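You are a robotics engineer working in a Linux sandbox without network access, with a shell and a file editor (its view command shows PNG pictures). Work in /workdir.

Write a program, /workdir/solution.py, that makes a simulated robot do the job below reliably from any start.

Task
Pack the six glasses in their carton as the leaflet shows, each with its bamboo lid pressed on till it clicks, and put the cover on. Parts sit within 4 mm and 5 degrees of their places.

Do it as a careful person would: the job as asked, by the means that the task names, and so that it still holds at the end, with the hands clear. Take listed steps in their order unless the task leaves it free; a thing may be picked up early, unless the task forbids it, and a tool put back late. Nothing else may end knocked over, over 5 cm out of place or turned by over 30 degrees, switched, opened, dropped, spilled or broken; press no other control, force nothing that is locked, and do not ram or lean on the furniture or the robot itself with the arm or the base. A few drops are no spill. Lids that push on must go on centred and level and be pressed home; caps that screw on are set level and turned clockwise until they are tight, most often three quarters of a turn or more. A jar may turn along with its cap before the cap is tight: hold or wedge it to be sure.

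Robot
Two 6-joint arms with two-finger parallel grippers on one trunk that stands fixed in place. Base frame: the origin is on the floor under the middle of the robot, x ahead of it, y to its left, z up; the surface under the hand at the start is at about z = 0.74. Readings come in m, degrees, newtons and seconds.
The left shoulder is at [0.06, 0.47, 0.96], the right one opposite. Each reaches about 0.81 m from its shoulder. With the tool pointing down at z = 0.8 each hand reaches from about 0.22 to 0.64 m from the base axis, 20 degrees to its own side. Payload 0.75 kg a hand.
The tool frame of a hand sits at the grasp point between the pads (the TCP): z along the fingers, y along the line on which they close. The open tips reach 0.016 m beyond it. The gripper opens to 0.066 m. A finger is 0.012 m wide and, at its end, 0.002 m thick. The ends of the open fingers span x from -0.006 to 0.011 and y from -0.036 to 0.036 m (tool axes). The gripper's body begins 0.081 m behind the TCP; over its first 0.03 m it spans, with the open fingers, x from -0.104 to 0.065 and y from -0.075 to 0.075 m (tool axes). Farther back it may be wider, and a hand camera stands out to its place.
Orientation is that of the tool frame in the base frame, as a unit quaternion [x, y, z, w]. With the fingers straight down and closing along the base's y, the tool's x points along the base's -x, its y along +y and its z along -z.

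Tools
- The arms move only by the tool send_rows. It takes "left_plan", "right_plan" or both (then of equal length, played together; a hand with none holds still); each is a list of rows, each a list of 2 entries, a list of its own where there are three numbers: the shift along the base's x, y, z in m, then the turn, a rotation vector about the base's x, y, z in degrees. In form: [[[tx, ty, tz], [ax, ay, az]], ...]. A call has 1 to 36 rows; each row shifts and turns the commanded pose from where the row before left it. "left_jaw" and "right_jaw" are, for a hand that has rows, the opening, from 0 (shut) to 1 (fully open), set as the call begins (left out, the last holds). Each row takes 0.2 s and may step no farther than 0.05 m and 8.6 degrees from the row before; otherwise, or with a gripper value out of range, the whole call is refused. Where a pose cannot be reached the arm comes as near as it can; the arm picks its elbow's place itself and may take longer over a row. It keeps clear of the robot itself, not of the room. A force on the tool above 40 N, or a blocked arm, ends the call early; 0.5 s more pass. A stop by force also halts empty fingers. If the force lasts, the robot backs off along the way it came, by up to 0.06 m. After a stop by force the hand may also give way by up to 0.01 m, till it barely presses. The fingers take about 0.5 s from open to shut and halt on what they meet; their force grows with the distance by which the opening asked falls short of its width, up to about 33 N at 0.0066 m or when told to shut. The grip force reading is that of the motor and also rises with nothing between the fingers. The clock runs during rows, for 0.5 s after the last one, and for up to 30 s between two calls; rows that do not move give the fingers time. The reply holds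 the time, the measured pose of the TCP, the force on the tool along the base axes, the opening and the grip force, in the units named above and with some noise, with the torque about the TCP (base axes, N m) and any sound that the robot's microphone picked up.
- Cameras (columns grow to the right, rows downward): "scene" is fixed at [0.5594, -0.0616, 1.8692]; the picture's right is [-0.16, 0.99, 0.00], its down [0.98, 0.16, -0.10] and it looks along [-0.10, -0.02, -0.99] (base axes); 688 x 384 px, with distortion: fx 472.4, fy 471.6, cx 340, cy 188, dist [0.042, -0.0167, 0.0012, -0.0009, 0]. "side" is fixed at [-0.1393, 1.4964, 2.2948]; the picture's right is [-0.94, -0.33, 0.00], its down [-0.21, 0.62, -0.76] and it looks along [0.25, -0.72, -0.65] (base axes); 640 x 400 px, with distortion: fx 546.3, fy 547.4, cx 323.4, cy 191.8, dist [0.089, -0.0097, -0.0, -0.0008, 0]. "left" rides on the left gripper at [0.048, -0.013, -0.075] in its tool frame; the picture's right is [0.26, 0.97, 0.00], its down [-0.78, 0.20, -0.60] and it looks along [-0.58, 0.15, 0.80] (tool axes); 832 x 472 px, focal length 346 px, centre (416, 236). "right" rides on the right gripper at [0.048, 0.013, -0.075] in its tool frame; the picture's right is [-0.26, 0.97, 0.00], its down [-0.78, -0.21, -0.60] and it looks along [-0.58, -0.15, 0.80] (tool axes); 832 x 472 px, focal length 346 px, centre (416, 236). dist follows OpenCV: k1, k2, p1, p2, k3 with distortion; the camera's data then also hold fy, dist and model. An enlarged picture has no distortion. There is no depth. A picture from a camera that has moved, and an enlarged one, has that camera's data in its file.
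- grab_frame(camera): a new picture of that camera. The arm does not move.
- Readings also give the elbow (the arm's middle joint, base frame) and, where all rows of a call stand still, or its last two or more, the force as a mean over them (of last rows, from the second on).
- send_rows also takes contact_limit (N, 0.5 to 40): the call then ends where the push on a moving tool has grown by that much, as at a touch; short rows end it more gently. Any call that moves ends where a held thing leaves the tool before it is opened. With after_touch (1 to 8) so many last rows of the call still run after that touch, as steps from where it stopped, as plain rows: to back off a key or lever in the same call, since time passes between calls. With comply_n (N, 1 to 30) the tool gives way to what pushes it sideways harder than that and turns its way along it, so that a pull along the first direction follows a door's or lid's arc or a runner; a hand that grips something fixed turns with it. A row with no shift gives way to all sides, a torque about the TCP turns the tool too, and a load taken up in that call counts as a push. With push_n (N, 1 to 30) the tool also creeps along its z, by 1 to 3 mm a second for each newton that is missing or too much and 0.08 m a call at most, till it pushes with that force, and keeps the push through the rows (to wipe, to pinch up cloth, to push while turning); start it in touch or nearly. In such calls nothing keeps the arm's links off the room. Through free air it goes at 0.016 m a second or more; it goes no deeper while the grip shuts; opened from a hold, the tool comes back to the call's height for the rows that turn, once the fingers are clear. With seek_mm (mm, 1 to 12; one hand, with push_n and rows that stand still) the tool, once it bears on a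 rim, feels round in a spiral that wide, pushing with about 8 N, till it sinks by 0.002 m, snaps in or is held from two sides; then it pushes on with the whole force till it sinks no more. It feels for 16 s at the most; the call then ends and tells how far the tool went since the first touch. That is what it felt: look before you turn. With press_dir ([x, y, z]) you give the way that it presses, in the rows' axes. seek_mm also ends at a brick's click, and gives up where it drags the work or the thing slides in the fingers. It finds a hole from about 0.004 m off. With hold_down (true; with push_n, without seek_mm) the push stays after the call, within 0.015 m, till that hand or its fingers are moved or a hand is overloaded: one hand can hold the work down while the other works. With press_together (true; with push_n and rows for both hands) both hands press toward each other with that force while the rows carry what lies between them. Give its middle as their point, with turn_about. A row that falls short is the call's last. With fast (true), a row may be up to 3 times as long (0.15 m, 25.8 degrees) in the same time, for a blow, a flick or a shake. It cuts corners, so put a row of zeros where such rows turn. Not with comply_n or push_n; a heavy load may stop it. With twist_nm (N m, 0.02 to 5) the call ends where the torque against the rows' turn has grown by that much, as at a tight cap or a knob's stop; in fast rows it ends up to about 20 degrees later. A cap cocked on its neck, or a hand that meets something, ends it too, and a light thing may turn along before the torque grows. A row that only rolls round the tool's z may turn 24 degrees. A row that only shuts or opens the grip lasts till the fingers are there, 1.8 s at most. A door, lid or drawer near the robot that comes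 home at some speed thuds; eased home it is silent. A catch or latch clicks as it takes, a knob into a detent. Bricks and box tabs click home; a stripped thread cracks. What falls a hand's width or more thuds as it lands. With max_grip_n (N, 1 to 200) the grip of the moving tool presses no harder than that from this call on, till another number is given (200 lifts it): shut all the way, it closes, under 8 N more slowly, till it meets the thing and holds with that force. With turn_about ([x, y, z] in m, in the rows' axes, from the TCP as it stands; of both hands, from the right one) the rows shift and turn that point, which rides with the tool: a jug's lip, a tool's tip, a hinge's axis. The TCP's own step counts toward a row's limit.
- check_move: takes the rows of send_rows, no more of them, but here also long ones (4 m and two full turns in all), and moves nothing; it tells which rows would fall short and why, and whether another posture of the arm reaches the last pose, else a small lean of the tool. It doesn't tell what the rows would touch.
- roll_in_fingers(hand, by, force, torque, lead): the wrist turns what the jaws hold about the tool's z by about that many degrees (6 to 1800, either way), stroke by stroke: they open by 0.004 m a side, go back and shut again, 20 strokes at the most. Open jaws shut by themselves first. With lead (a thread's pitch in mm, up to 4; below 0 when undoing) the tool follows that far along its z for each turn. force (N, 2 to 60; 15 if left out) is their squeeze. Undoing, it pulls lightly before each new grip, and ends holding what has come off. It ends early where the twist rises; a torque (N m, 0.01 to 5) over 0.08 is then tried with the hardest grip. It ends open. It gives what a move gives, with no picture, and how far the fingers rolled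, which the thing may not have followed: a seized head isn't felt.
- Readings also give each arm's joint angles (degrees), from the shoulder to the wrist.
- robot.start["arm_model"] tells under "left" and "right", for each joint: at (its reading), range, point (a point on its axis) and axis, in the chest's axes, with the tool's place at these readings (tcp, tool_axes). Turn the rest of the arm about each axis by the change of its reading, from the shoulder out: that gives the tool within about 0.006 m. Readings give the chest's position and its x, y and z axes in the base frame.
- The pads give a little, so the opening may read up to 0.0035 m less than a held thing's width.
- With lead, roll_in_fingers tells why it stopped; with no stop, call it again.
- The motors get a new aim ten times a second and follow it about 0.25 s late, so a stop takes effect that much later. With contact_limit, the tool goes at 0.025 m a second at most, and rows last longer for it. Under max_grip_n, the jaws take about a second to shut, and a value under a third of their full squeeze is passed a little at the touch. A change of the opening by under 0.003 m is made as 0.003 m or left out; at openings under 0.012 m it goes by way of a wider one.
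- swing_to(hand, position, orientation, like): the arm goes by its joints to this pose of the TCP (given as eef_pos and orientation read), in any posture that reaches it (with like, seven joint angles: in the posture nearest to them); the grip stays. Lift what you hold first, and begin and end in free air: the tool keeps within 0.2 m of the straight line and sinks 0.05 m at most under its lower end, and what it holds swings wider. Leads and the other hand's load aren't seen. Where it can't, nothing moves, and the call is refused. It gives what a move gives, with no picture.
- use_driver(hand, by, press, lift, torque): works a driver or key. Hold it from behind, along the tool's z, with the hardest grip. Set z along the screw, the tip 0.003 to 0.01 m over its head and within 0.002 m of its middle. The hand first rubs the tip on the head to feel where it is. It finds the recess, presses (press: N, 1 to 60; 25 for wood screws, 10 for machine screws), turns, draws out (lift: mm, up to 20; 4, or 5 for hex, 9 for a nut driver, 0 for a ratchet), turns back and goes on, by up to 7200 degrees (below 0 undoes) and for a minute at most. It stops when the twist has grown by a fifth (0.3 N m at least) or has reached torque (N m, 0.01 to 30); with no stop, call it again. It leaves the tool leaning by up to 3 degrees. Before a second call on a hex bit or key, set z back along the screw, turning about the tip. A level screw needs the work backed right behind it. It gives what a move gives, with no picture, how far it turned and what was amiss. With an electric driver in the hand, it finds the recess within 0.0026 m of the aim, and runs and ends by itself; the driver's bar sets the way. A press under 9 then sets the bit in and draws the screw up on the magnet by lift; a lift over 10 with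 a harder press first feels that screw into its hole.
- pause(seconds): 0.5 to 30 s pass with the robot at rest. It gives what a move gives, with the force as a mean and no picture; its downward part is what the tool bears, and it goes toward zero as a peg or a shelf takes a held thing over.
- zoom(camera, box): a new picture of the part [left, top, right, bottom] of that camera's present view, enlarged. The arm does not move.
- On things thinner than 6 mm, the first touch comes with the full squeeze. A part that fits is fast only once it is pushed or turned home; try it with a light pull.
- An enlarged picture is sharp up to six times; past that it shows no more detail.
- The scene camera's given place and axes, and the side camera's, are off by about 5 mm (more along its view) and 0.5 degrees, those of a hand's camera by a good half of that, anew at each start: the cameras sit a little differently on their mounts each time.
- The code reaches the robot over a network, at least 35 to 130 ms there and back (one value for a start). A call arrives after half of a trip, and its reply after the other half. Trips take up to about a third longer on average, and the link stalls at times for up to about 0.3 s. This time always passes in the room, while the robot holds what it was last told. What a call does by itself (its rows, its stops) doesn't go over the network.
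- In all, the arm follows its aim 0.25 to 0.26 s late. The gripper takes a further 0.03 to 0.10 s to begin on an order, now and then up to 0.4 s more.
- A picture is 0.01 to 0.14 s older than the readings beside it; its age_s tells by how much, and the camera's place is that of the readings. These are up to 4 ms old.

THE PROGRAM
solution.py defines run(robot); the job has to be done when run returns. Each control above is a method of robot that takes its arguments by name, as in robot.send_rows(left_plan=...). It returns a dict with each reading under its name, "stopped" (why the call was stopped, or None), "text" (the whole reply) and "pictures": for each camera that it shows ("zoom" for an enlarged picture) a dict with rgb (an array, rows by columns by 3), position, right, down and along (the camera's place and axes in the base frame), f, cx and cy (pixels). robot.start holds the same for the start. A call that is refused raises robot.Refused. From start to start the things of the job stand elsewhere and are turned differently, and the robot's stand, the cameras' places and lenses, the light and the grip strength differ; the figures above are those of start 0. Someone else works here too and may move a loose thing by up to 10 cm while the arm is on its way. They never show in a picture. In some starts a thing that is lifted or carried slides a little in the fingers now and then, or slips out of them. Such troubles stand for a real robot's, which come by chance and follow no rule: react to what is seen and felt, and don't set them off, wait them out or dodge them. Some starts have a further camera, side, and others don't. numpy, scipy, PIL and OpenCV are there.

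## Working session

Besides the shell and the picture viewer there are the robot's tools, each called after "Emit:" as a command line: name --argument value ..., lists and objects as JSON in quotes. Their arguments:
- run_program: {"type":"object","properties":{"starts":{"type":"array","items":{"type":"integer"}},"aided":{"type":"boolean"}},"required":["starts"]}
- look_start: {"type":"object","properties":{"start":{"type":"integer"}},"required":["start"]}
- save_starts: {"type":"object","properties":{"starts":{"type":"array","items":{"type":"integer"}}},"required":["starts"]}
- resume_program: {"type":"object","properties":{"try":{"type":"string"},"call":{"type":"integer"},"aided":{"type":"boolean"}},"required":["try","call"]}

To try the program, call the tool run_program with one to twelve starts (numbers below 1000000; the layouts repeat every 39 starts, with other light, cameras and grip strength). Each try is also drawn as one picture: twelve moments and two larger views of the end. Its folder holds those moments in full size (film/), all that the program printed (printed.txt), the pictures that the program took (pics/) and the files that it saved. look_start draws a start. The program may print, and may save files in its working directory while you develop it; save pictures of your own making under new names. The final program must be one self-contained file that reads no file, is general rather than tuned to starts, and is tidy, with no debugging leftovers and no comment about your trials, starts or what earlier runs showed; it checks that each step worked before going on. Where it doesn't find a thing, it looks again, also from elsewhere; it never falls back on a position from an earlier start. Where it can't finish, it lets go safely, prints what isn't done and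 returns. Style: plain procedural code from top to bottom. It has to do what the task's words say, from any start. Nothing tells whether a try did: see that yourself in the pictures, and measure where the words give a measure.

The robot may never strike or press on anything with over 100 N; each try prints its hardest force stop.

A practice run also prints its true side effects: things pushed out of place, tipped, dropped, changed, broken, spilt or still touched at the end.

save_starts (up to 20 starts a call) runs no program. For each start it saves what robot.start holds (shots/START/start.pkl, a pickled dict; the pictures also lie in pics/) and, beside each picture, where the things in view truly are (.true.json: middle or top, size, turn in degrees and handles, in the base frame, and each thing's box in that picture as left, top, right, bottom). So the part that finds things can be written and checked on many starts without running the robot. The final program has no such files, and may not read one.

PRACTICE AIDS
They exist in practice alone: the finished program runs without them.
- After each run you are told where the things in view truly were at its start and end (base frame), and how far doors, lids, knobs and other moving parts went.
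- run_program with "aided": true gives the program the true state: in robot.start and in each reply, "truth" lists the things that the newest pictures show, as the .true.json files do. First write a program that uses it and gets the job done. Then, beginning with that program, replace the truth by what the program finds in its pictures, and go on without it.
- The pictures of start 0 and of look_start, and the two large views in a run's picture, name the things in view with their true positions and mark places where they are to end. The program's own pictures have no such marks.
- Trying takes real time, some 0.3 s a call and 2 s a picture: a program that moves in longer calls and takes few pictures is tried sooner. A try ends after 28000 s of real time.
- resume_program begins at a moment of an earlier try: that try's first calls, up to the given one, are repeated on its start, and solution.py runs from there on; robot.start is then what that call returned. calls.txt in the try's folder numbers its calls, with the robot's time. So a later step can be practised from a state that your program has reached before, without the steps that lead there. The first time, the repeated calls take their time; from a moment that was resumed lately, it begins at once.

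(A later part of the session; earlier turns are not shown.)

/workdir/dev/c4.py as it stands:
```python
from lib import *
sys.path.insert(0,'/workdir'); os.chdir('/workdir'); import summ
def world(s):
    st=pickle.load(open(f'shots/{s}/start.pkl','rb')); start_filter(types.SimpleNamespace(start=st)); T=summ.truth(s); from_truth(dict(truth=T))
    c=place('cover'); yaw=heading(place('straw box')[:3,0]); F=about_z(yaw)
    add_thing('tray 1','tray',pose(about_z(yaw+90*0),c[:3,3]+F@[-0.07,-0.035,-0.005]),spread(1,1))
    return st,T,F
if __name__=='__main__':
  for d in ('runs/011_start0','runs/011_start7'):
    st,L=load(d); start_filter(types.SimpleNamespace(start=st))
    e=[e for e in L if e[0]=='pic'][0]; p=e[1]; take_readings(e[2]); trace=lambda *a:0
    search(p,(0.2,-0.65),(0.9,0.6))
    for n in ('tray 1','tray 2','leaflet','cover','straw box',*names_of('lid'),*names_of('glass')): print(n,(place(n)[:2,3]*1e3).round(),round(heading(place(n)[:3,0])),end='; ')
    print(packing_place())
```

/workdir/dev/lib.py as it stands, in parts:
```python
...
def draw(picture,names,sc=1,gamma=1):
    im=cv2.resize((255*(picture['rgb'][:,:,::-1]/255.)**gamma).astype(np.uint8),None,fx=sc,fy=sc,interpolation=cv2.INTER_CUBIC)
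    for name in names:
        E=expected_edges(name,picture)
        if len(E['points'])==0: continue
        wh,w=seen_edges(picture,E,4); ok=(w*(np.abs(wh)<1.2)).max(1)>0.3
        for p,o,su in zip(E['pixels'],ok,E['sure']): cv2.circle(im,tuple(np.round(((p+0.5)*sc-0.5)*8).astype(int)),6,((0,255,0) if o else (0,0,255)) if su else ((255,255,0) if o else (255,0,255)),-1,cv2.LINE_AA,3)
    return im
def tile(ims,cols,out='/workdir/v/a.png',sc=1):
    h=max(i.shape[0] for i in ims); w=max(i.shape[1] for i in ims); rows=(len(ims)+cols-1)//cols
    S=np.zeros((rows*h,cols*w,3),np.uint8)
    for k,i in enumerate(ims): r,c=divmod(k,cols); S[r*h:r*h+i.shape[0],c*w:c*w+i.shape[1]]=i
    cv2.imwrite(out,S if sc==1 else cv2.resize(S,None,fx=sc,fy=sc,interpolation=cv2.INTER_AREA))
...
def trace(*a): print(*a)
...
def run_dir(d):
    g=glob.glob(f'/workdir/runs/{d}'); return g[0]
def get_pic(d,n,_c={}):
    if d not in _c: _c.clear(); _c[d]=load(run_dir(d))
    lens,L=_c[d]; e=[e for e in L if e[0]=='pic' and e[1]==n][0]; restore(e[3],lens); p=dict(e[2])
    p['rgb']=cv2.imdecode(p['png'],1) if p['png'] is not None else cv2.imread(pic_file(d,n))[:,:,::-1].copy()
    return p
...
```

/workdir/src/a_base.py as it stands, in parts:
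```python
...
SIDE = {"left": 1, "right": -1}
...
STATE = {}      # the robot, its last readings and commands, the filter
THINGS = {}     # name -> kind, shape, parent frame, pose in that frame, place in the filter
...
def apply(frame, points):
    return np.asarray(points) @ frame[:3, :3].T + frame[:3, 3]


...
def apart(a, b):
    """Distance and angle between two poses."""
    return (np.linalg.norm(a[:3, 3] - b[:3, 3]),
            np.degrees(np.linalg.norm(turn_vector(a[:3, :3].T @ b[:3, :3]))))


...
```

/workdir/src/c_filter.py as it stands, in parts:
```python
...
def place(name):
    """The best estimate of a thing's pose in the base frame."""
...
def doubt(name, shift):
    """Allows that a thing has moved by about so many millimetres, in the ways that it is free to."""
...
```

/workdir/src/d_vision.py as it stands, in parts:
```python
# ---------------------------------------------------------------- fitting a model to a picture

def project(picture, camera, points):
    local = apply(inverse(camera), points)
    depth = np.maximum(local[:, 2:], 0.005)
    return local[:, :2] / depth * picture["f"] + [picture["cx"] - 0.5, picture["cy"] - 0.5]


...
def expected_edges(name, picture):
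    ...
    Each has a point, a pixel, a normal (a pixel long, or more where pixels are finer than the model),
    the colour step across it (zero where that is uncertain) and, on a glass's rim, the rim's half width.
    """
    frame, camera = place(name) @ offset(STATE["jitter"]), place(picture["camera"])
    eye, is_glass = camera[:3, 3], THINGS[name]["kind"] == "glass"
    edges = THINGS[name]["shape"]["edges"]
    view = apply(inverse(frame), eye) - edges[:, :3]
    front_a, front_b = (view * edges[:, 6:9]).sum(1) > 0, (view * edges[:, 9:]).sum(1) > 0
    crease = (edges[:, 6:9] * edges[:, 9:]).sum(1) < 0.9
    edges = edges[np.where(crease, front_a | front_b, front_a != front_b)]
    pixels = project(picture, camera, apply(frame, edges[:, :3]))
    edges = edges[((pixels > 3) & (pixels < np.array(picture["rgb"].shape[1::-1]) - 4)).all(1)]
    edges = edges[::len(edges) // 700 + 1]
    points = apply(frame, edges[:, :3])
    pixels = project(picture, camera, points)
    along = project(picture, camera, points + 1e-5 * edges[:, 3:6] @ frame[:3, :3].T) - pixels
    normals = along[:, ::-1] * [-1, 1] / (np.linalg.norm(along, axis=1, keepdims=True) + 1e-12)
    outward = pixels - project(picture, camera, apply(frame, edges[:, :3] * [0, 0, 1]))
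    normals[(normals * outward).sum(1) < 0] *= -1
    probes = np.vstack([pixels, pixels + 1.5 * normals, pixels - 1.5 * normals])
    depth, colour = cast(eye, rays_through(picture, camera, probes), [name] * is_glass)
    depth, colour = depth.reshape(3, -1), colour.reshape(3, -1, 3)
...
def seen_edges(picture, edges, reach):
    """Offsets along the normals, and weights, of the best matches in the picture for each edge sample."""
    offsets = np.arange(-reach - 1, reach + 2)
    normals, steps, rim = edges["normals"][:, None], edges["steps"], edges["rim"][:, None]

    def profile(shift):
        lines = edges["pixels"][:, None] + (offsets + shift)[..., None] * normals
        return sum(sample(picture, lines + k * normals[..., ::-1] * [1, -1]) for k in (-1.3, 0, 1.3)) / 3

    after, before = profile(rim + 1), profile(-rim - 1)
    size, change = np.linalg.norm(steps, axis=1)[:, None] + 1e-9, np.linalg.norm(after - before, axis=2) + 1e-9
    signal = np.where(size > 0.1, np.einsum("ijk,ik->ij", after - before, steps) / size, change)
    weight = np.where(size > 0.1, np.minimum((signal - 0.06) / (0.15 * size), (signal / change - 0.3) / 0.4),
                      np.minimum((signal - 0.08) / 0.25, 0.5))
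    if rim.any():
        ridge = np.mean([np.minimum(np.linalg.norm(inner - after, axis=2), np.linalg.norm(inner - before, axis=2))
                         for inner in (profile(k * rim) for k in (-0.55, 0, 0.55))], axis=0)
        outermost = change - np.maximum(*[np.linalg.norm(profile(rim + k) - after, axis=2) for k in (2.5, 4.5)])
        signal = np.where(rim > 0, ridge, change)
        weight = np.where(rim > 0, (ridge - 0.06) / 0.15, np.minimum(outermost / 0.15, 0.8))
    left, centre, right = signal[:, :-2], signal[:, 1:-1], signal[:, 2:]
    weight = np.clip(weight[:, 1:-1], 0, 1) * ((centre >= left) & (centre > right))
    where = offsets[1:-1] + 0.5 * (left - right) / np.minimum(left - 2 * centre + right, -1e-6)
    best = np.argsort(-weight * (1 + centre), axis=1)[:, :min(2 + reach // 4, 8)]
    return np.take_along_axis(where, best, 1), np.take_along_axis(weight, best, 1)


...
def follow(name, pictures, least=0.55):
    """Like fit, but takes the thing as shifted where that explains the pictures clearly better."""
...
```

```bash
cd /workdir && cat dev/lib.py dev/ov.py dev/rp.py dev/c5.py; cat runs/018_start7/printed.txt | tail -30
```

```text
import glob,pickle,sys,time,types,os
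for f in sorted(glob.glob('/workdir/src/[a-z]_*.py')): exec(compile(open(f).read(),f,'exec'))
np.set_printoptions(precision=3,suppress=True,linewidth=190)
def load(d): return pickle.load(open(d+'/log.pkl','rb'))
KN={'six-cell carton':'carton','carton cover':'cover','small can glass':'glass','small bamboo lid':'lid'}
def true_pose(t): return pose(about_z(t['yaw']),[*t['centre'][:2],t['foot_top_z'][0]])
def from_truth(st,sig=None):
    n={}
    for t in st['truth']:
        k=KN.get(t['name'],t['name']); n[k]=n.get(k,0)+1
        add_thing(k if KINDS[k]['count']==1 else f'{k} {n[k]}',k,true_pose(t),spread((.4,.4,.05),(.02,.02,.4)) if sig is None else sig)
def draw(picture,names,sc=1,gamma=1):
    im=cv2.resize((255*(picture['rgb'][:,:,::-1]/255.)**gamma).astype(np.uint8),None,fx=sc,fy=sc,interpolation=cv2.INTER_CUBIC)
    for name in names:
        E=expected_edges(name,picture)
        if len(E['points'])==0: continue
        wh,w=seen_edges(picture,E,4); ok=(w*(np.abs(wh)<1.2)).max(1)>0.3
        for p,o,su in zip(E['pixels'],ok,E['sure']): cv2.circle(im,tuple(np.round(((p+0.5)*sc-0.5)*8).astype(int)),6,((0,255,0) if o else (0,0,255)) if su else ((255,255,0) if o else (255,0,255)),-1,cv2.LINE_AA,3)
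    return im
def tile(ims,cols,out='/workdir/v/a.png',sc=1):
    h=max(i.shape[0] for i in ims); w=max(i.shape[1] for i in ims); rows=(len(ims)+cols-1)//cols
    S=np.zeros((rows*h,cols*w,3),np.uint8)
    for k,i in enumerate(ims): r,c=divmod(k,cols); S[r*h:r*h+i.shape[0],c*w:c*w+i.shape[1]]=i
    cv2.imwrite(out,S if sc==1 else cv2.resize(S,None,fx=sc,fy=sc,interpolation=cv2.INTER_AREA))
def note(*a): pass
def trace(*a): print(*a)
_dl=open('/workdir/dev/devlog.py').read(); exec(_dl[_dl.index('def restore'):_dl.index('def save')])
def run_dir(d):
    g=glob.glob(f'/workdir/runs/{d}'); return g[0]
def get_pic(d,n,_c={}):
    if d not in _c: _c.clear(); _c[d]=load(run_dir(d))
    lens,L=_c[d]; e=[e for e in L if e[0]=='pic' and e[1]==n][0]; restore(e[3],lens); p=dict(e[2])
    p['rgb']=cv2.imdecode(p['png'],1) if p['png'] is not None else cv2.imread(pic_file(d,n))[:,:,::-1].copy()
    return p
def get_ck(d,label):
    n,snap_,lens=pickle.load(open(f'{run_dir(d)}/ck_{label}.pkl','rb')); restore(snap_,lens)
def pic_file(d,n):
    C=[int(l.split()[0]) for l in open(run_dir(d)+'/calls.txt') if l.split()[-1] in('zoom','grab_frame')]
    F=sorted([f for f in glob.glob(run_dir(d)+'/pics/*.png') if not os.path.basename(f).startswith('000')],key=lambda f:int(os.path.basename(f).split('_')[0]))
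    return F[C.index(n)-len(C)]
def scatter(x,y,title='',w=400,h=300,c=None):
    im=np.full((h,w,3),255,np.uint8); x=np.array(x,float); y=np.array(y,float)
    lo=np.array([x.min(),y.min()]); sp=np.array([np.ptp(x),np.ptp(y)])+1e-9
    f=lambda a,b:(int(10+(a-lo[0])/sp[0]*(w-20)),int(h-20-(b-lo[1])/sp[1]*(h-40)))
    cv2.line(im,f(0,lo[1]),f(0,lo[1]+sp[1]),(200,200,200)); cv2.line(im,f(lo[0],0),f(lo[0]+sp[0],0),(200,200,200))
    for i,(a,b) in enumerate(zip(x,y)): cv2.circle(im,f(a,b),2,(200,0,0) if c is None or not c[i] else (0,0,220),-1)
    cv2.putText(im,f'{title} x {lo[0]:.2f}..{lo[0]+sp[0]:.2f} y {lo[1]:.2f}..{lo[1]+sp[1]:.2f}',(3,13),0,0.45,(0,0,0)); return im
from lib import *
# ov.py run names n1 n2 ... : overlay after refit ; env RAW=1 no overlay, SC scale, COLS
d=sys.argv[1]; names=sys.argv[2].split(','); ims=[]
for n in sys.argv[3:]:
    p=get_pic(d,int(n)); r=[]
    if not os.environ.get('PRE'):
        for k in names: r.append(follow(k,[p]))
    im=draw(p,[] if os.environ.get('RAW') else names,gamma=float(os.environ.get('G',0.8)))
    cv2.putText(im,n+' '+' '.join('%.2f'%(x or 0) for x in r),(5,22),0,0.7,(0,255,255),2); ims.append(im)
tile(ims,int(os.environ.get('COLS',2)),sc=float(os.environ.get('SC',0.8)))
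from lib import *
# replay: run name first last
d,name,a,b=sys.argv[1],sys.argv[2],int(sys.argv[3]),int(sys.argv[4])
p=get_pic(d,a); lens,L=load(run_dir(d)); t=THINGS[name]; reset(name,t['base'],t['parent'],1); base=t['base'].copy()
E=[e for e in L if a<=e[1]<=b]; P=[]; ims=[]
for i,e in enumerate(E):
    if e[0]=='call': take_readings(e[4])
    else:
        keep=dict(STATE),{n:dict(t) for n,t in THINGS.items()}; P.append(get_pic(d,e[1])); STATE.update(keep[0]); THINGS.update(keep[1])
        if i+1<len(E) and E[i+1][0]=='pic': continue
        c=follow('carton',P); doubt(name,0.2); s=follow(name,P); lf=STATE['last fit']
        dl=in_hand(name)@inverse(base); print(e[1],c and round(c,2),s and round(s,2),np.round(lf,2),'pad shift',(apply(dl,PAD)-PAD)*1e3,'rot',np.degrees(turn_vector(dl[:3,:3])),'in carton',(inverse(place('carton'))@place(name))[:3,3]*1e3)
        ims+=[draw(p,[name,'carton'],gamma=0.8) for p in P]; P=[]
tile(ims[-int(os.environ.get('N',4)):],2,sc=0.9)
from c4 import *
import c4
def setup(s):
    st,T,F=world(s)
    L=np.array([t['centre'][:2] for t in T if 'lid' in t['name']]); G=np.array([t['centre'][:2] for t in T if 'glass' in t['name']])
    ontray=[t for t in T if t['foot_top_z'][0]>0.744]
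    Gt=np.array([t['centre'][:2] for t in ontray if 'glass' in t['name']])@F[:2,:2]
    c=np.array([Gt[:,0].min()-0.043,(Gt[:,1].min()+Gt[:,1].max())/2])
    add_thing('tray 2','tray',pose(F,F@[*c,0.74]),spread(1,1))
    n=len(L)
    for y in (-0.095,0,0.095):
        if n<6: n+=1; add_thing(f'lid {n}','lid',pose(F,F@[c[0]-0.126,c[1]+y,0.745]),spread(1,1))
    add_thing('leaflet','leaflet',pose(F@about_z(-90),F@[c[0]+0.29,c[1]-0.36,0.74]),spread(1,1))
    return missing()
if __name__=='__main__':
    import lib
    G=lib.__dict__
    OUT=[]
    G['press_home']=lambda *a:True
    def carry(name,plan,berth=0):
        T=(place(plan['parent']) if plan['parent'] else np.eye(4))@plan['target']
        add_thing(name,THINGS[name]['kind'],plan['target'],spread(1,1),plan['parent']); return True
    G['carry']=carry
    G['trace']=lambda *a: OUT.append(a[1][:2]+a[2][0].upper()+str(a[4])+'/'+a[5][6:9])
    for s in map(int,sys.argv[1:]):
        OUT.clear(); t=time.time(); m=setup(s)
        try:
            bring_carton(); OUT.append('|')
            pack('long divider',in_carton(0,-13.5))
            for x in (-31.5,31.5): pack('short divider',in_carton(x,-13.5,yaw=90))
            pack('straw box',in_carton(-14.5,63)); pack('brush tube',in_carton(80,63))
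            gs=[pack('glass',in_carton(*c)) for c in CELLS]
            for g in gs: pack('lid',pose(position=(0,0,0.103)),g)
            pack('cover',in_carton(0,0,55))
        except Unfinished as e: OUT.append('FAIL '+str(e))
        print(s,m or '',packing_place()[:2,3].round(2),'%.0fs'%(time.time()-t),*OUT,flush=True)
cpu 57 calls 803
```

```bash
cd /workdir && python3 dev/ov.py runs/018_start0 "glass 1" 487 489 505 521 2>&1 | tail -5; ls -la v/a.png
```

```text
                                           ~~~~~~~^^^
  File "/workdir/dev/lib.py", line 29, in run_dir
    g=glob.glob(f'/workdir/runs/{d}'); return g[0]
                                              ~^^^
IndexError: list index out of range
-rw-r--r-- 1 agent agent 2562631 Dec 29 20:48 v/a.png
```

```bash
cd /workdir && python3 dev/ov.py 018_start0 "glass 1" 487 489 505 521 2>&1 | tail -5; ls -la v/a.png
```

```text
-rw-r--r-- 1 agent agent 1420034 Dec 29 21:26 v/a.png
```

View /workdir/v/a.png

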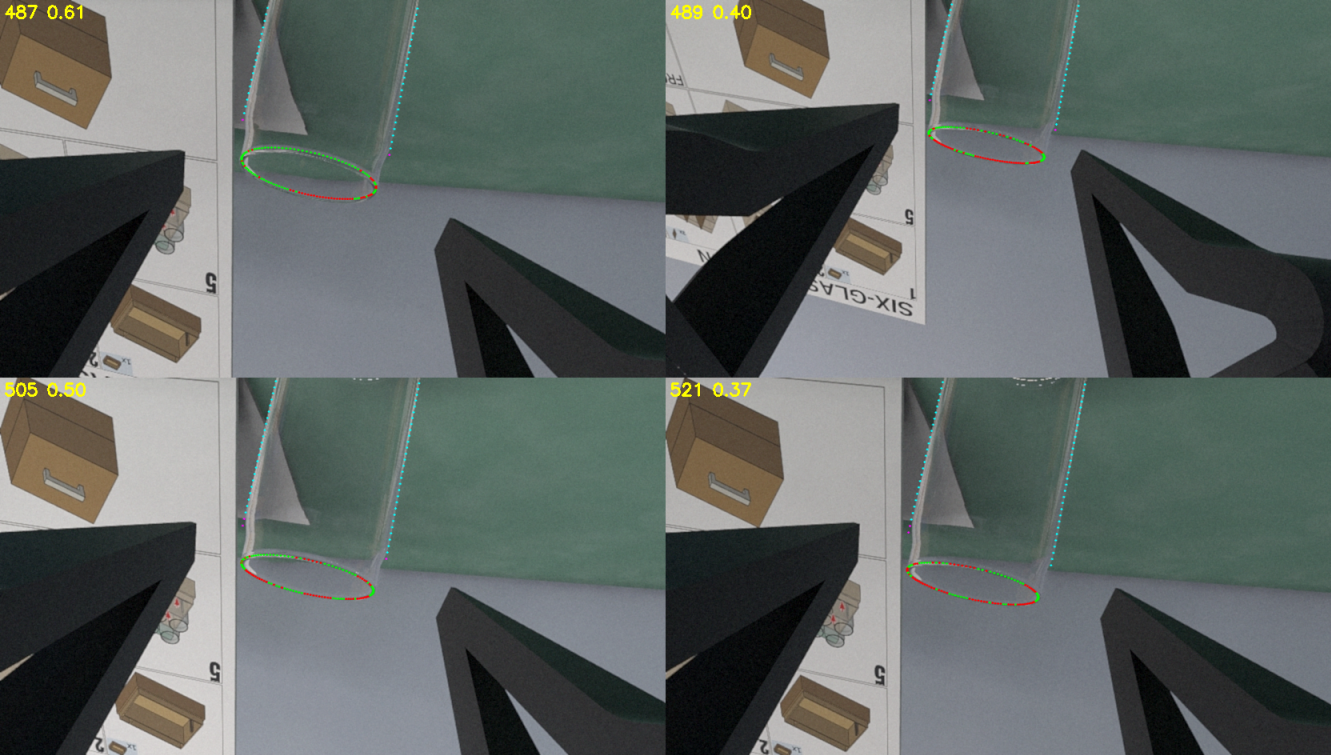

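```bash
cd /workdir && sed -n '/===== straw/,/===== tube/p' runs/018_start7/trace.txt | cut -c1-150; for s in 0 28; do sed -n '/===== straw/,/===== tube/p' runs/018_start$s/trace.txt | cut -c1-150; done; python3 dev/ov.py 018_start7 "straw box,carton" 184 191 197 198 217 218 2>&1 | tail -5
```

```text
 180   289 ===== straw
 180   289 plan straw box right tilt 0 score 1.77 yaw -1 to -180
 183   295  look right straw box:0.88
 185   298  look right straw box:0.64
 187   301  at grip [-1.5 -0.9  0.8]
 189   303  width 19.1 9.1
 191   305    shifted straw box 4 0.57 > 0.39 [ 41. 104.  55. 108.]
 191   305  look right straw box:0.57
 195   316    shifted straw box 4 0.67 > 0.51 [187. 398. 242. 404.]
 195   316  look left right carton:0.90 straw box:0.67
 195   316   off 7.5 height 100.7 lean 3.3 Fz -2.5 slip [ 2.7  -0.64 -1.86] [ 1.49 -0.15 -0.05]
 198   318    shifted straw box 14 0.65 > 0.54 [178. 370. 204. 335.]
 198   318  look left right carton:0.87 straw box:0.65
 198   318   off 7.4 height 77.6 lean 2.7 Fz -0.8 slip [-3.39 -1.26 -0.92] [ 4.29 -0.11 -0.36]
 201   321    shifted straw box 4 0.65 > 0.52 [180. 368. 228. 391.]
 201   321  look left right carton:0.85 straw box:0.65
 201   321   off 9.0 height 79.4 lean 3.3 Fz 0.3 slip [ 3.9  -0.85 -0.81] [ 0.97  0.04 -0.32]
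 207   327    shifted straw box 4 0.73 > 0.54 [175. 371. 228. 338.]
 207   327  look left right carton:0.86 straw box:0.73
 207   327   off 7.1 height 77.5 lean 2.3 Fz -1.1 slip [-1.75 -1.25 -0.48] [ 3.41  0.14 -0.35]
 210   329  look left right carton:0.80 straw box:0.67
 210   329   off 3.6 height 72.7 lean 0.3 Fz 0.2 slip [-1.64 -1.28 -0.93] [ 3.3   0.11 -0.18]
 216   342   push 1.5 [ 2.14 -0.77] 0.1
 218   342    shifted carton 4 0.81 > 0.08 [ 31. 352. 218. 335.]
 218   342    shifted straw box 4 0.71 > 0.00 [  0. 225. 169. 248.]
 218   342  look left right carton:0.81 straw box:0.71
 218   342   off 3.5 height 1.2 lean 3.4 Fz 0.1 slip [ 2.42 -0.21 -2.56] [-0.09 -0.2  -0.36]
 224   349  look left right carton:0.85 straw box:0.95
 224   349 placed straw box off 4.8 height 0.1 lean 1.3
 224   349 ===== tube
 183   276 ===== straw
 183   276 plan straw box right tilt 0 score 1.83 yaw 0 to 0
 186   282  look right straw box:0.96
 188   284  look right straw box:0.78
 191   289  at grip [-0.1  0.6  0.3]
 193   291  width 19.1 8.5
 195   294  look right straw box:0.73
 198   300    shifted straw box 4 0.83 > 0.00 [  0. 402. 280. 404.]
 198   300  look left right carton:0.93 straw box:0.83
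 198   300   off 2.8 height 101.8 lean 1.0 Fz -1.3 slip [ 1.27 -0.59 -0.84] [ 0.58  0.07 -0.28]
 203   306  look left right carton:0.86 straw box:0.59
 203   306   off 1.0 height 79.4 lean 0.2 Fz -0.8 slip [ 0.96 -0.58 -0.63] [ 0.44  0.04 -0.28]
 206   308  look left right carton:0.93 straw box:0.79
 206   308   off 0.4 height 70.9 lean 0.3 Fz -0.1 slip [ 0.67 -0.59 -0.56] [ 0.2   0.13 -0.29]
 212   321   push 1.5 [ 1.47 -0.6 ] -0.8
 214   321  look left right carton:0.92 straw box:0.82
 214   321   off 1.6 height -0.4 lean 0.3 Fz -0.8 slip [ 0.57 -0.6  -0.34] [ 0.21 -0.12 -0.31]
 220   327  look left right carton:0.93 straw box:0.97
 220   327 placed straw box off 2.3 height -0.2 lean 1.1
 220   327 ===== tube
 205   324 ===== straw
 205   324 plan straw box right tilt 0 score 1.76 yaw 0 to -181
 208   330  look right straw box:0.94
 210   333  look right straw box:0.69
 212   336  at grip [ 0.3  0.3 -1.2]
 214   338  width 19.4 8.8
 216   341  look right straw box:0.52
 220   351  look left right carton:0.94 straw box:0.77
 220   351   off 3.3 height 96.2 lean 1.5 Fz -0.2 slip [2.6  0.29 2.07] [-1.05  0.12  0.13]
 223   354    shifted straw box 4 0.77 > 0.61 [208. 374. 247. 362.]
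 223   354  look left right carton:0.94 straw box:0.77
 223   354   off 6.8 height 78.0 lean 3.0 Fz -0.1 slip [2.78 0.82 2.87] [ 2.27 -0.65  1.06]
 226   356  look left right carton:0.94 straw box:0.70
 226   356   off 1.3 height 79.1 lean 0.9 Fz -0.5 slip [2.94 0.69 2.71] [ 1.57 -0.64  0.83]
 229   358  look left right carton:0.93 straw box:0.69
 229   358   off 1.1 height 77.4 lean 0.6 Fz -1.0 slip [3.05 0.64 2.64] [ 1.32 -0.68  0.72]
 232   360    shifted straw box 4 0.78 > 0.00 [  0. 276. 221. 309.]
 232   360  look left right carton:0.92 straw box:0.78
 232   360   off 4.5 height 72.6 lean 2.5 Fz -1.1 slip [2.87 0.39 2.15] [-0.19 -2.64  0.12]
 238   374   push 1.5 [1.02 0.02] 0.2
 240   374  look left right carton:0.92 straw box:0.76
 240   374   off 0.3 height -0.2 lean 0.1 Fz 0.2 slip [2.77 0.44 1.97] [-0.17 -2.58  0.15]
 246   380  look left right carton:0.94 straw box:0.80
 246   380 placed straw box off 0.8 height 0.3 lean 0.5
 246   380 ===== tube
    p=get_pic(d,int(n)); r=[]
  File "/workdir/dev/lib.py", line 32, in get_pic
    lens,L=_c[d]; e=[e for e in L if e[0]=='pic' and e[1]==n][0]; restore(e[3],lens); p=dict(e[2])
                    ~~~~~~~~~~~~~~~~~~~~~~~~~~~~~~~~~~~~~~~~~^^^
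IndexError: list index out of range
```

View /workdir/v/a.png

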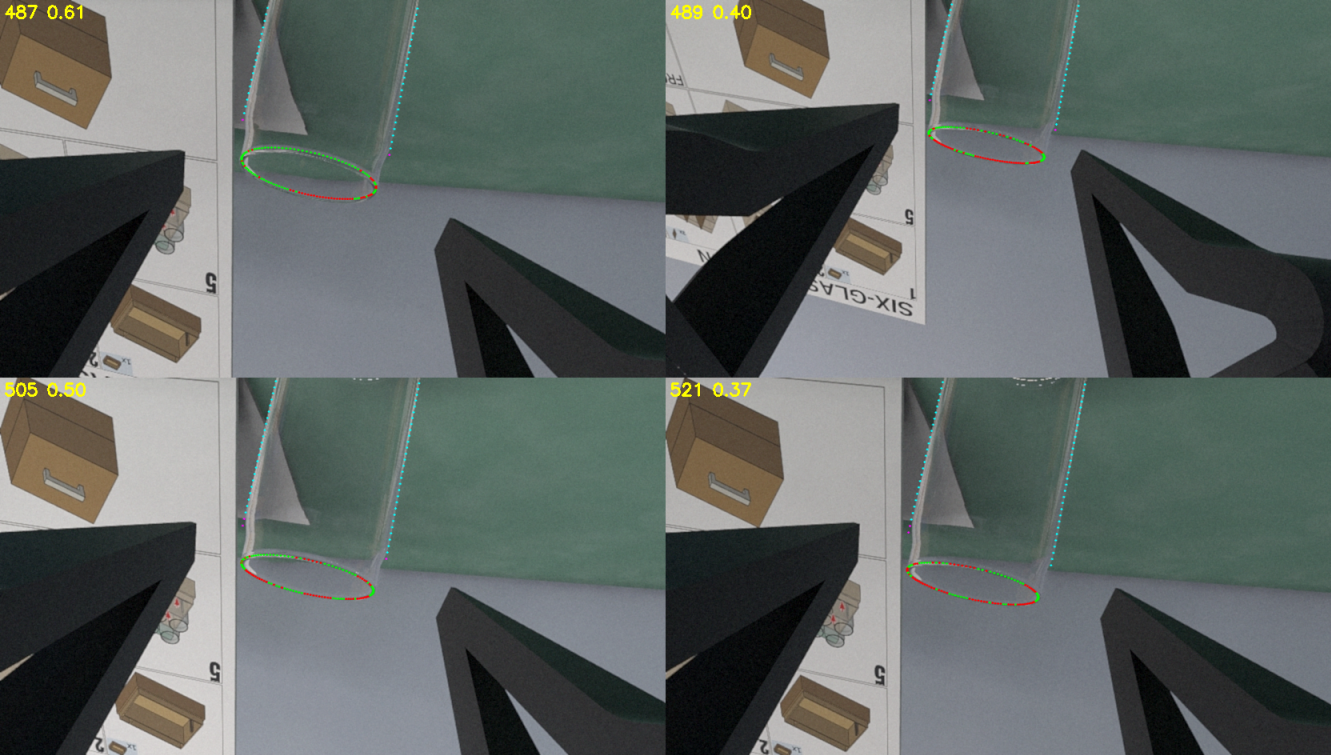

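```bash
cd /workdir && python3 dev/ov.py 018_start7 "straw box,carton" 183 185 191 197 198 218 2>&1 | tail -5
```

```text
   shifted straw box 4 0.57 > 0.39 [ 41. 104.  55. 108.]
   shifted straw box 4 0.65 > 0.56 [124. 265. 144. 263.]
   shifted carton 4 1.00 > 0.60 [31. 66. 35. 54.]
```

View /workdir/v/a.png

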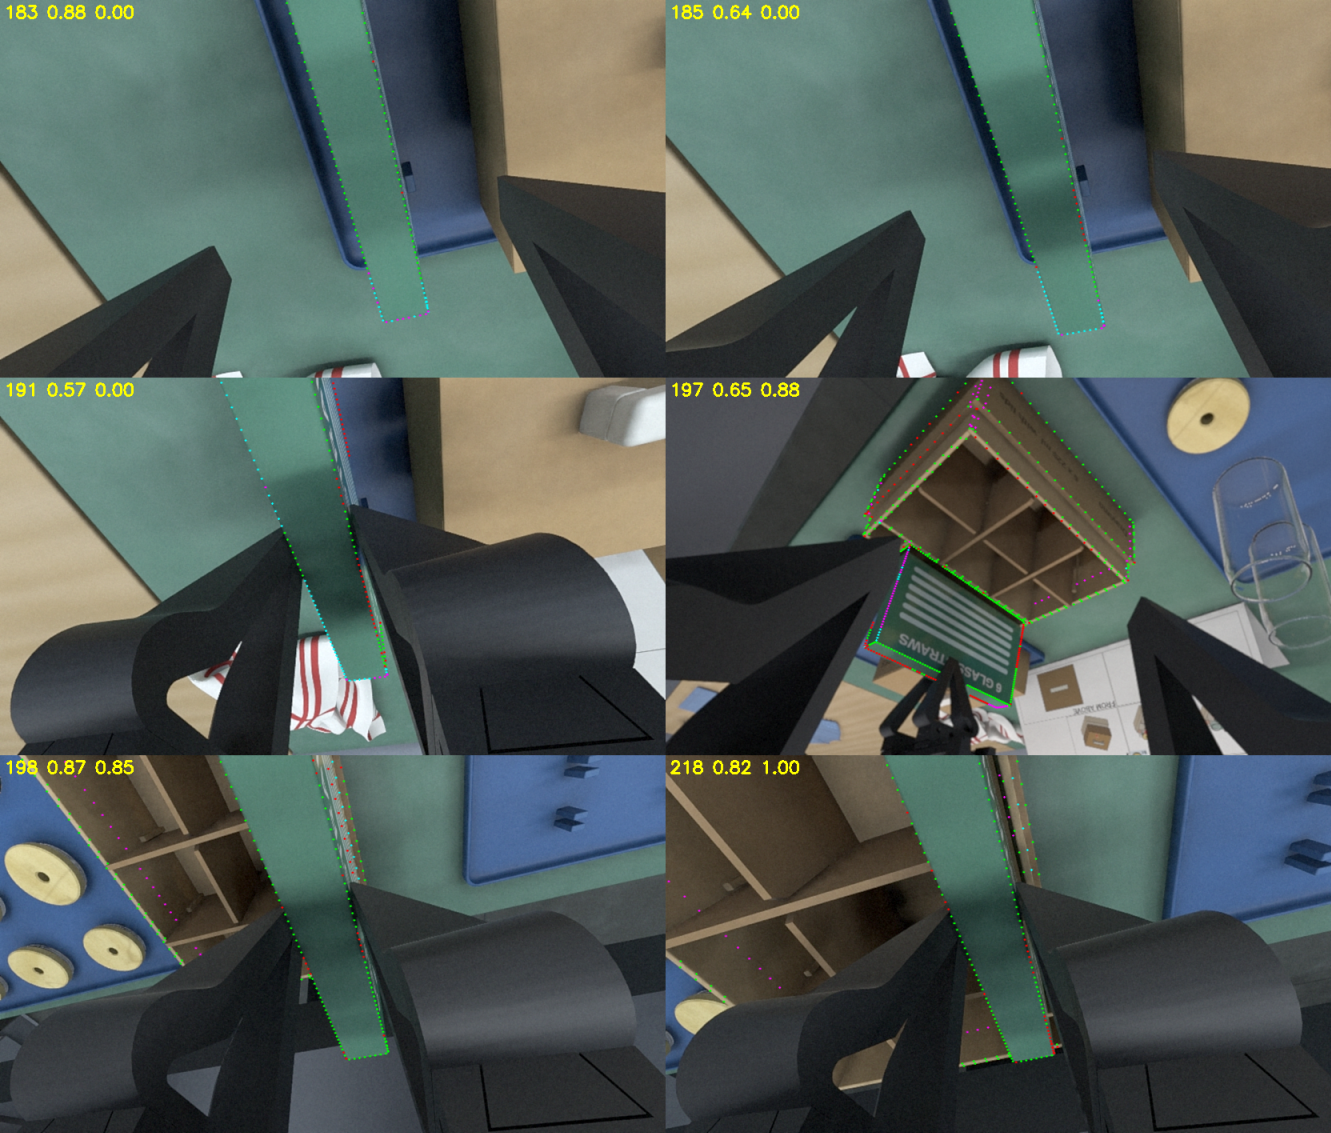

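```bash
cd /workdir && cat > dev/e1.py <<'E'
from lib import *
ims=[]
for d,n in (('018_start7',194),('018_start7',197),('018_start0',202),('018_start28',219),('018_start28',231),('018_start0',213)):
    try: p=get_pic(d,n)
    except IndexError: print(d,n); continue
    doubt('straw box',5); follow('carton',[p]); s=follow('straw box',[p]); print(d,n,p['camera'],s,STATE['last fit'])
    px=project(p,place(p['camera']),apply(place('straw box'),THINGS['straw box']['shape']['corners'])); c=px.mean(0)
    a=draw(p,['straw box'],sc=2,gamma=0.7); x,y=(np.clip(2*c-[240,220],0,[a.shape[1]-480,a.shape[0]-440])).astype(int); ims.append(a[y:y+440,x:x+480])
tile(ims,3)
E
cd dev && python3 e1.py
```

```text
018_start7 194 left camera 0.9145122537759843 (np.int64(231), 298, np.float64(0.9145122537759843), np.float64(0.762188013362593), np.float64(9.323830985233142), np.float64(9.013006549076513))
018_start7 197 left camera 0.652241083986127 (np.int64(211), 263, np.float64(0.650064568636409), np.float64(0.5447935093114425), np.float64(6.305263925928097), np.float64(11.673122041098592))
018_start0 202 left camera 0.7473684875294979 (np.int64(249), 299, np.float64(0.7506107491763386), np.float64(0.6555065128162275), np.float64(7.350397841880234), np.float64(12.14179094694478))
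018_start28 219 left camera 0.869023928297265 (np.int64(213), 283, np.float64(0.8732484675382888), np.float64(0.7412657181011991), np.float64(2.1829341485447418), np.float64(11.967636762033807))
018_start28 231 left camera 0.9035744196878865 (np.int64(178), 208, np.float64(0.9035744196878865), np.float64(0.7890711784562646), np.float64(0.827009535557991), np.float64(9.539679406133136))
018_start0 213 left camera 0.9291451982462232 (np.int64(120), 141, np.float64(0.9291451982462232), np.float64(0.831197609030932), np.float64(1.059525390841949), np.float64(8.860846968798093))
```

View /workdir/v/a.png

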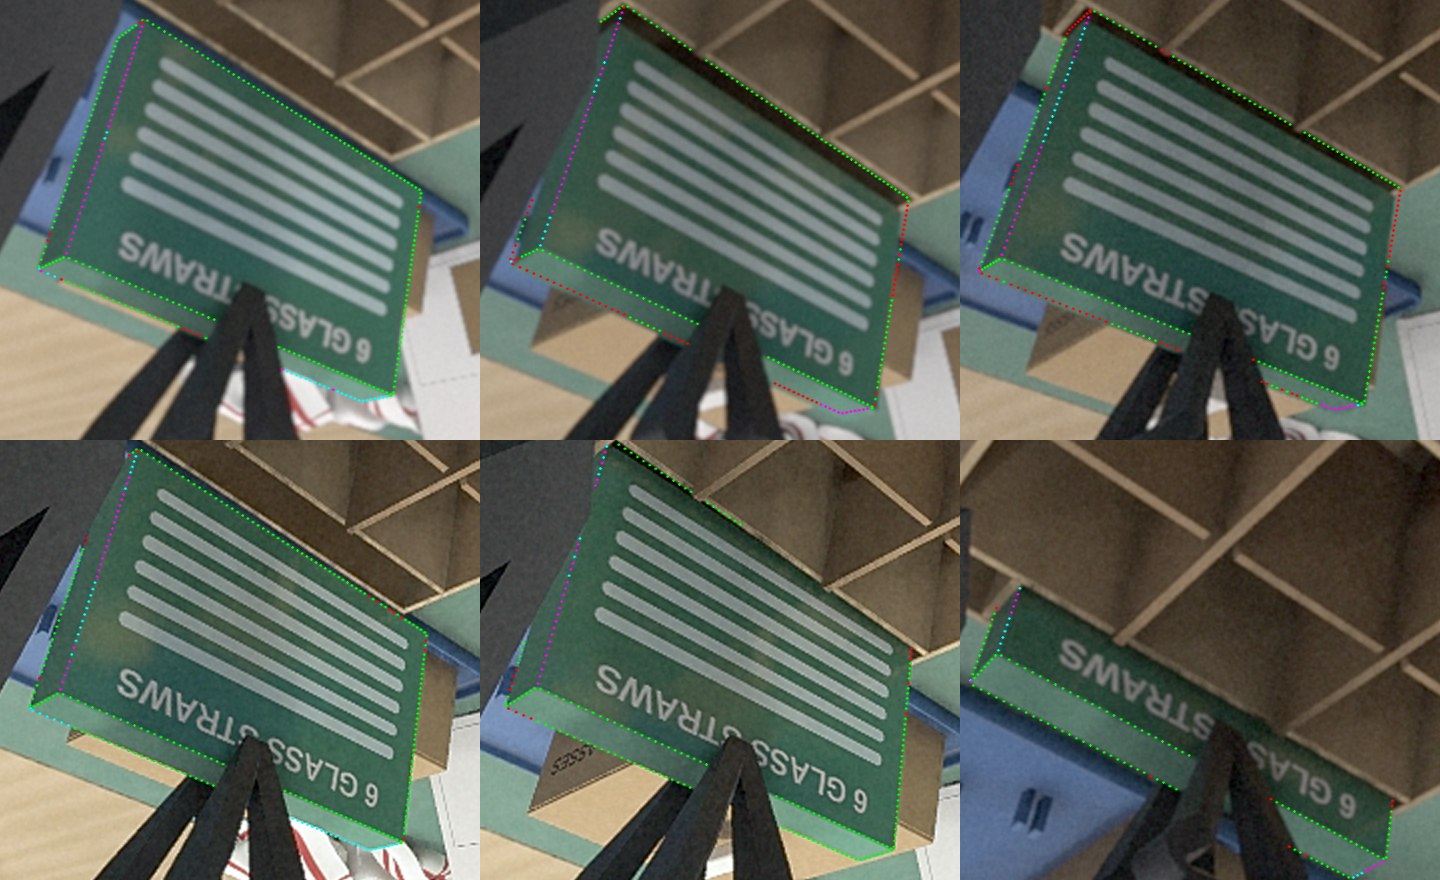

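```bash
cd /workdir && cat > dev/ra.py <<'E'
from lib import *
import lib,re,collections
# ra.py runs... : replays every look of the runs one step; prints per-kind stats
def looks(d):
    for l in open(run_dir(d)+'/trace.txt'):
        m=re.match(r'\s*(\d+)\s+\d+\s+look ((?:left |right )+)(.*)',l)
        if m: yield int(m[1]),m[2].split(),[(a.strip(),b) for a,b in re.findall(r'([^:]+):(\S+)',m[3])]
def kind_of(n): return THINGS[n]['kind']
if __name__=='__main__':
    SH=[]; lib.__dict__['trace']=lambda *a: SH.append(a)
    R=collections.defaultdict(list); only=os.environ.get('K')
    for d in sys.argv[1:]:
        for n,hands,names in looks(d):
            if only and not any(only in a for a,_ in names): continue
            P=[get_pic(d,n-len(hands)+1+i) for i in range(len(hands))]
            for name,old in names:
                SH.clear(); before=place(name); s=follow(name,P); k=kind_of(name)+('/held' if THINGS[name]['parent'] in SIDE else '/in' if THINGS[name]['parent'] else '')
                if s is not None: R[k].append((s,float(old) if old!='-' else s,len(SH),apart(before,place(name))[0]*1e3))
                if s is not None and (os.environ.get('V') and (only or '') in name and (SH or s<0.65 or os.environ['V']=='2')): print(d,n,hands,name,old,'%.2f'%s,'moved %.1f'%R[k][-1][3],SH)
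    for k,v in sorted(R.items()):
        v=np.array(v); print('%-20s n %3d share %.3f (was %.3f) min %.2f  <.55: %d  shifted %d  move %.2f'%(k,len(v),v[:,0].mean(),v[:,1].mean(),v[:,0].min(),(v[:,0]<.55).sum(),(v[:,2]>0).sum(),v[:,3].mean()))
E
cd dev && time python3 ra.py 018_start0 018_start7 018_start28
```

```text
brush tube           n   6 share 0.730 (was 0.732) min 0.62  <.55: 0  shifted 1  move 0.76
brush tube/held      n  15 share 0.645 (was 0.644) min 0.54  <.55: 5  shifted 1  move 0.55
brush tube/in        n   3 share 0.719 (was 0.717) min 0.65  <.55: 0  shifted 0  move 2.01
carton               n 253 share 0.897 (was 0.896) min 0.68  <.55: 0  shifted 1  move 0.08
carton/held          n   9 share 0.819 (was 0.818) min 0.70  <.55: 0  shifted 0  move 0.44
cover                n   2 share 0.920 (was 0.920) min 0.85  <.55: 0  shifted 0  move 0.26
cover/held           n   6 share 0.873 (was 0.873) min 0.75  <.55: 0  shifted 0  move 1.00
cover/in             n   1 share 0.994 (was 0.990) min 0.99  <.55: 0  shifted 0  move 0.36
glass                n  45 share 0.846 (was 0.845) min 0.37  <.55: 5  shifted 1  move 0.26
glass/held           n 119 share 0.837 (was 0.837) min 0.68  <.55: 0  shifted 2  move 0.70
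glass/in             n  36 share 0.832 (was 0.833) min 0.44  <.55: 2  shifted 0  move 0.49
lid                  n  14 share 0.851 (was 0.851) min 0.78  <.55: 0  shifted 0  move 0.14
lid/held             n  30 share 0.764 (was 0.763) min 0.63  <.55: 0  shifted 0  move 0.56
lid/in               n   6 share 0.869 (was 0.870) min 0.83  <.55: 0  shifted 0  move 0.82
long divider         n   6 share 0.894 (was 0.893) min 0.87  <.55: 0  shifted 0  move 0.28
long divider/held    n  19 share 0.778 (was 0.777) min 0.68  <.55: 0  shifted 0  move 0.32
long divider/in      n   3 share 0.881 (was 0.880) min 0.83  <.55: 0  shifted 0  move 0.45
short divider        n  12 share 0.895 (was 0.895) min 0.81  <.55: 0  shifted 0  move 0.22
short divider/held   n  42 share 0.907 (was 0.908) min 0.59  <.55: 0  shifted 2  move 0.50
short divider/in     n   6 share 0.981 (was 0.980) min 0.96  <.55: 0  shifted 0  move 0.46
straw box            n   6 share 0.815 (was 0.815) min 0.64  <.55: 0  shifted 0  move 0.82
straw box/held       n  19 share 0.704 (was 0.705) min 0.52  <.55: 1  shifted 9  move 3.47
straw box/in         n   3 share 0.907 (was 0.907) min 0.80  <.55: 0  shifted 0  move 1.04
real	0m56.068s
user	1m27.438s
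sys	0m0.986s
```

```bash
cd /workdir && python3 - <<'E'
import re
p='src/d_vision.py'; s=open(p).read()
s=s.replace('''    crease = (edges[:, 6:9] * edges[:, 9:]).sum(1) < 0.9
    edges = edges[np.where(crease, front_a | front_b, front_a != front_b)]
''','''    crease = (edges[:, 6:9] * edges[:, 9:]).sum(1) < 0.9
    printed = np.zeros(len(edges), bool)
    if name == "straw box":
        printed = (edges[:, 1] * view[:, 1] > 0) & (np.abs(view[:, 1]) < 0.2 * np.linalg.norm(view, axis=1))
    edges = edges[np.where(crease, front_a | front_b, front_a != front_b) & ~printed]
''')
s=s.replace('''    after, before = profile(rim + 1), profile(-rim - 1)
    size, change = np.linalg.norm(steps, axis=1)[:, None] + 1e-9, np.linalg.norm(after - before, axis=2) + 1e-9
    signal = np.where(size > 0.1, np.einsum("ijk,ik->ij", after - before, steps) / size, change)
''','''    after, before = profile(rim + 1), profile(-rim - 1)
    shade = SH_ * (steps.std(1, keepdims=True) > ST_)
    steps = steps - shade * steps.mean(1, keepdims=True)
    found = after - before - shade[:, None] * (after - before).mean(2, keepdims=True)
    size, change = np.linalg.norm(steps, axis=1)[:, None] + 1e-9, np.linalg.norm(found, axis=2) + 1e-9
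    signal = np.where(size > 0.1, np.einsum("ijk,ik->ij", found, steps) / size, change)
''')
s=s.replace('# ---------------------------------------------------------------- fitting','import os; SH_=float(os.environ.get("SH",0)); ST_=float(os.environ.get("ST",0.2))\n# ---------------------------------------------------------------- fitting')
open(p,'w').write(s)
E
cd dev; (K=straw V=1 python3 ra.py 018_start0 018_start7 018_start28 > /tmp/a.txt &  SH=0.65 python3 ra.py 018_start0 018_start7 018_start28 > /tmp/b.txt; wait); cat /tmp/a.txt /tmp/b.txt
```

```text
018_start0 198 ['left', 'right'] straw box 0.83 0.91 moved 3.8 [('   shifted', 'straw box', 4, '0.91 > 0.00', array([  0., 353., 266., 352.]))]
018_start0 203 ['left', 'right'] straw box 0.59 0.61 moved 0.2 []
018_start7 195 ['left', 'right'] straw box 0.67 0.68 moved 8.0 [('   shifted', 'straw box', 4, '0.68 > 0.40', array([120., 322., 207., 350.]))]
018_start7 198 ['left', 'right'] straw box 0.65 0.66 moved 7.5 [('   shifted', 'straw box', 4, '0.66 > 0.58', array([157., 317., 205., 332.]))]
018_start7 201 ['left', 'right'] straw box 0.65 0.55 moved 5.5 [('   shifted', 'straw box', 4, '0.55 > 0.50', array([144., 314., 161., 311.]))]
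018_start7 207 ['left', 'right'] straw box 0.73 0.75 moved 7.2 [('   shifted', 'straw box', 4, '0.75 > 0.68', array([182., 314., 195., 291.]))]
018_start7 210 ['left', 'right'] straw box 0.67 0.65 moved 1.2 []
018_start7 218 ['left', 'right'] straw box 0.71 0.87 moved 6.9 [('   shifted', 'straw box', 4, '0.87 > 0.71', array([111., 169., 150., 183.]))]
018_start28 232 ['left', 'right'] straw box 0.78 0.86 moved 4.3 [('   shifted', 'straw box', 4, '0.86 > 0.00', array([  0., 267., 202., 259.]))]
carton               n  19 share 0.897 (was 0.897) min 0.80  <.55: 0  shifted 1  move 0.41
straw box            n   6 share 0.822 (was 0.815) min 0.69  <.55: 0  shifted 0  move 0.39
straw box/held       n  16 share 0.759 (was 0.724) min 0.55  <.55: 0  shifted 7  move 3.22
straw box/in         n   3 share 0.909 (was 0.907) min 0.79  <.55: 0  shifted 0  move 1.31
brush tube           n   6 share 0.793 (was 0.732) min 0.68  <.55: 0  shifted 1  move 0.81
brush tube/held      n  15 share 0.736 (was 0.644) min 0.55  <.55: 0  shifted 4  move 1.35
brush tube/in        n   3 share 0.643 (was 0.717) min 0.55  <.55: 1  shifted 0  move 1.43
carton               n 253 share 0.928 (was 0.896) min 0.73  <.55: 0  shifted 1  move 0.08
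carton/held          n   9 share 0.877 (was 0.818) min 0.78  <.55: 0  shifted 0  move 0.73
cover                n   2 share 0.993 (was 0.920) min 0.99  <.55: 0  shifted 0  move 0.24
cover/held           n   6 share 0.884 (was 0.873) min 0.76  <.55: 0  shifted 0  move 1.03
cover/in             n   1 share 0.990 (was 0.990) min 0.99  <.55: 0  shifted 0  move 0.54
glass                n  45 share 0.846 (was 0.845) min 0.37  <.55: 5  shifted 1  move 0.26
glass/held           n 119 share 0.837 (was 0.837) min 0.67  <.55: 0  shifted 4  move 0.71
glass/in             n  36 share 0.843 (was 0.833) min 0.54  <.55: 1  shifted 1  move 0.64
lid                  n  14 share 0.881 (was 0.851) min 0.75  <.55: 0  shifted 0  move 0.15
lid/held             n  30 share 0.790 (was 0.763) min 0.67  <.55: 0  shifted 0  move 0.54
lid/in               n   6 share 0.860 (was 0.870) min 0.80  <.55: 0  shifted 0  move 0.85
long divider         n   6 share 0.926 (was 0.893) min 0.90  <.55: 0  shifted 0  move 0.27
long divider/held    n  19 share 0.804 (was 0.777) min 0.74  <.55: 0  shifted 1  move 0.40
long divider/in      n   3 share 0.884 (was 0.880) min 0.83  <.55: 0  shifted 0  move 0.47
short divider        n  12 share 0.934 (was 0.895) min 0.87  <.55: 0  shifted 0  move 0.23
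short divider/held   n  42 share 0.942 (was 0.908) min 0.70  <.55: 0  shifted 2  move 0.50
short divider/in     n   6 share 0.983 (was 0.980) min 0.96  <.55: 0  shifted 0  move 0.44
straw box            n   6 share 0.900 (was 0.815) min 0.80  <.55: 0  shifted 0  move 0.39
straw box/held       n  16 share 0.830 (was 0.724) min 0.66  <.55: 0  shifted 9  move 3.60
straw box/in         n   3 share 0.933 (was 0.907) min 0.90  <.55: 0  shifted 0  move 1.35
```

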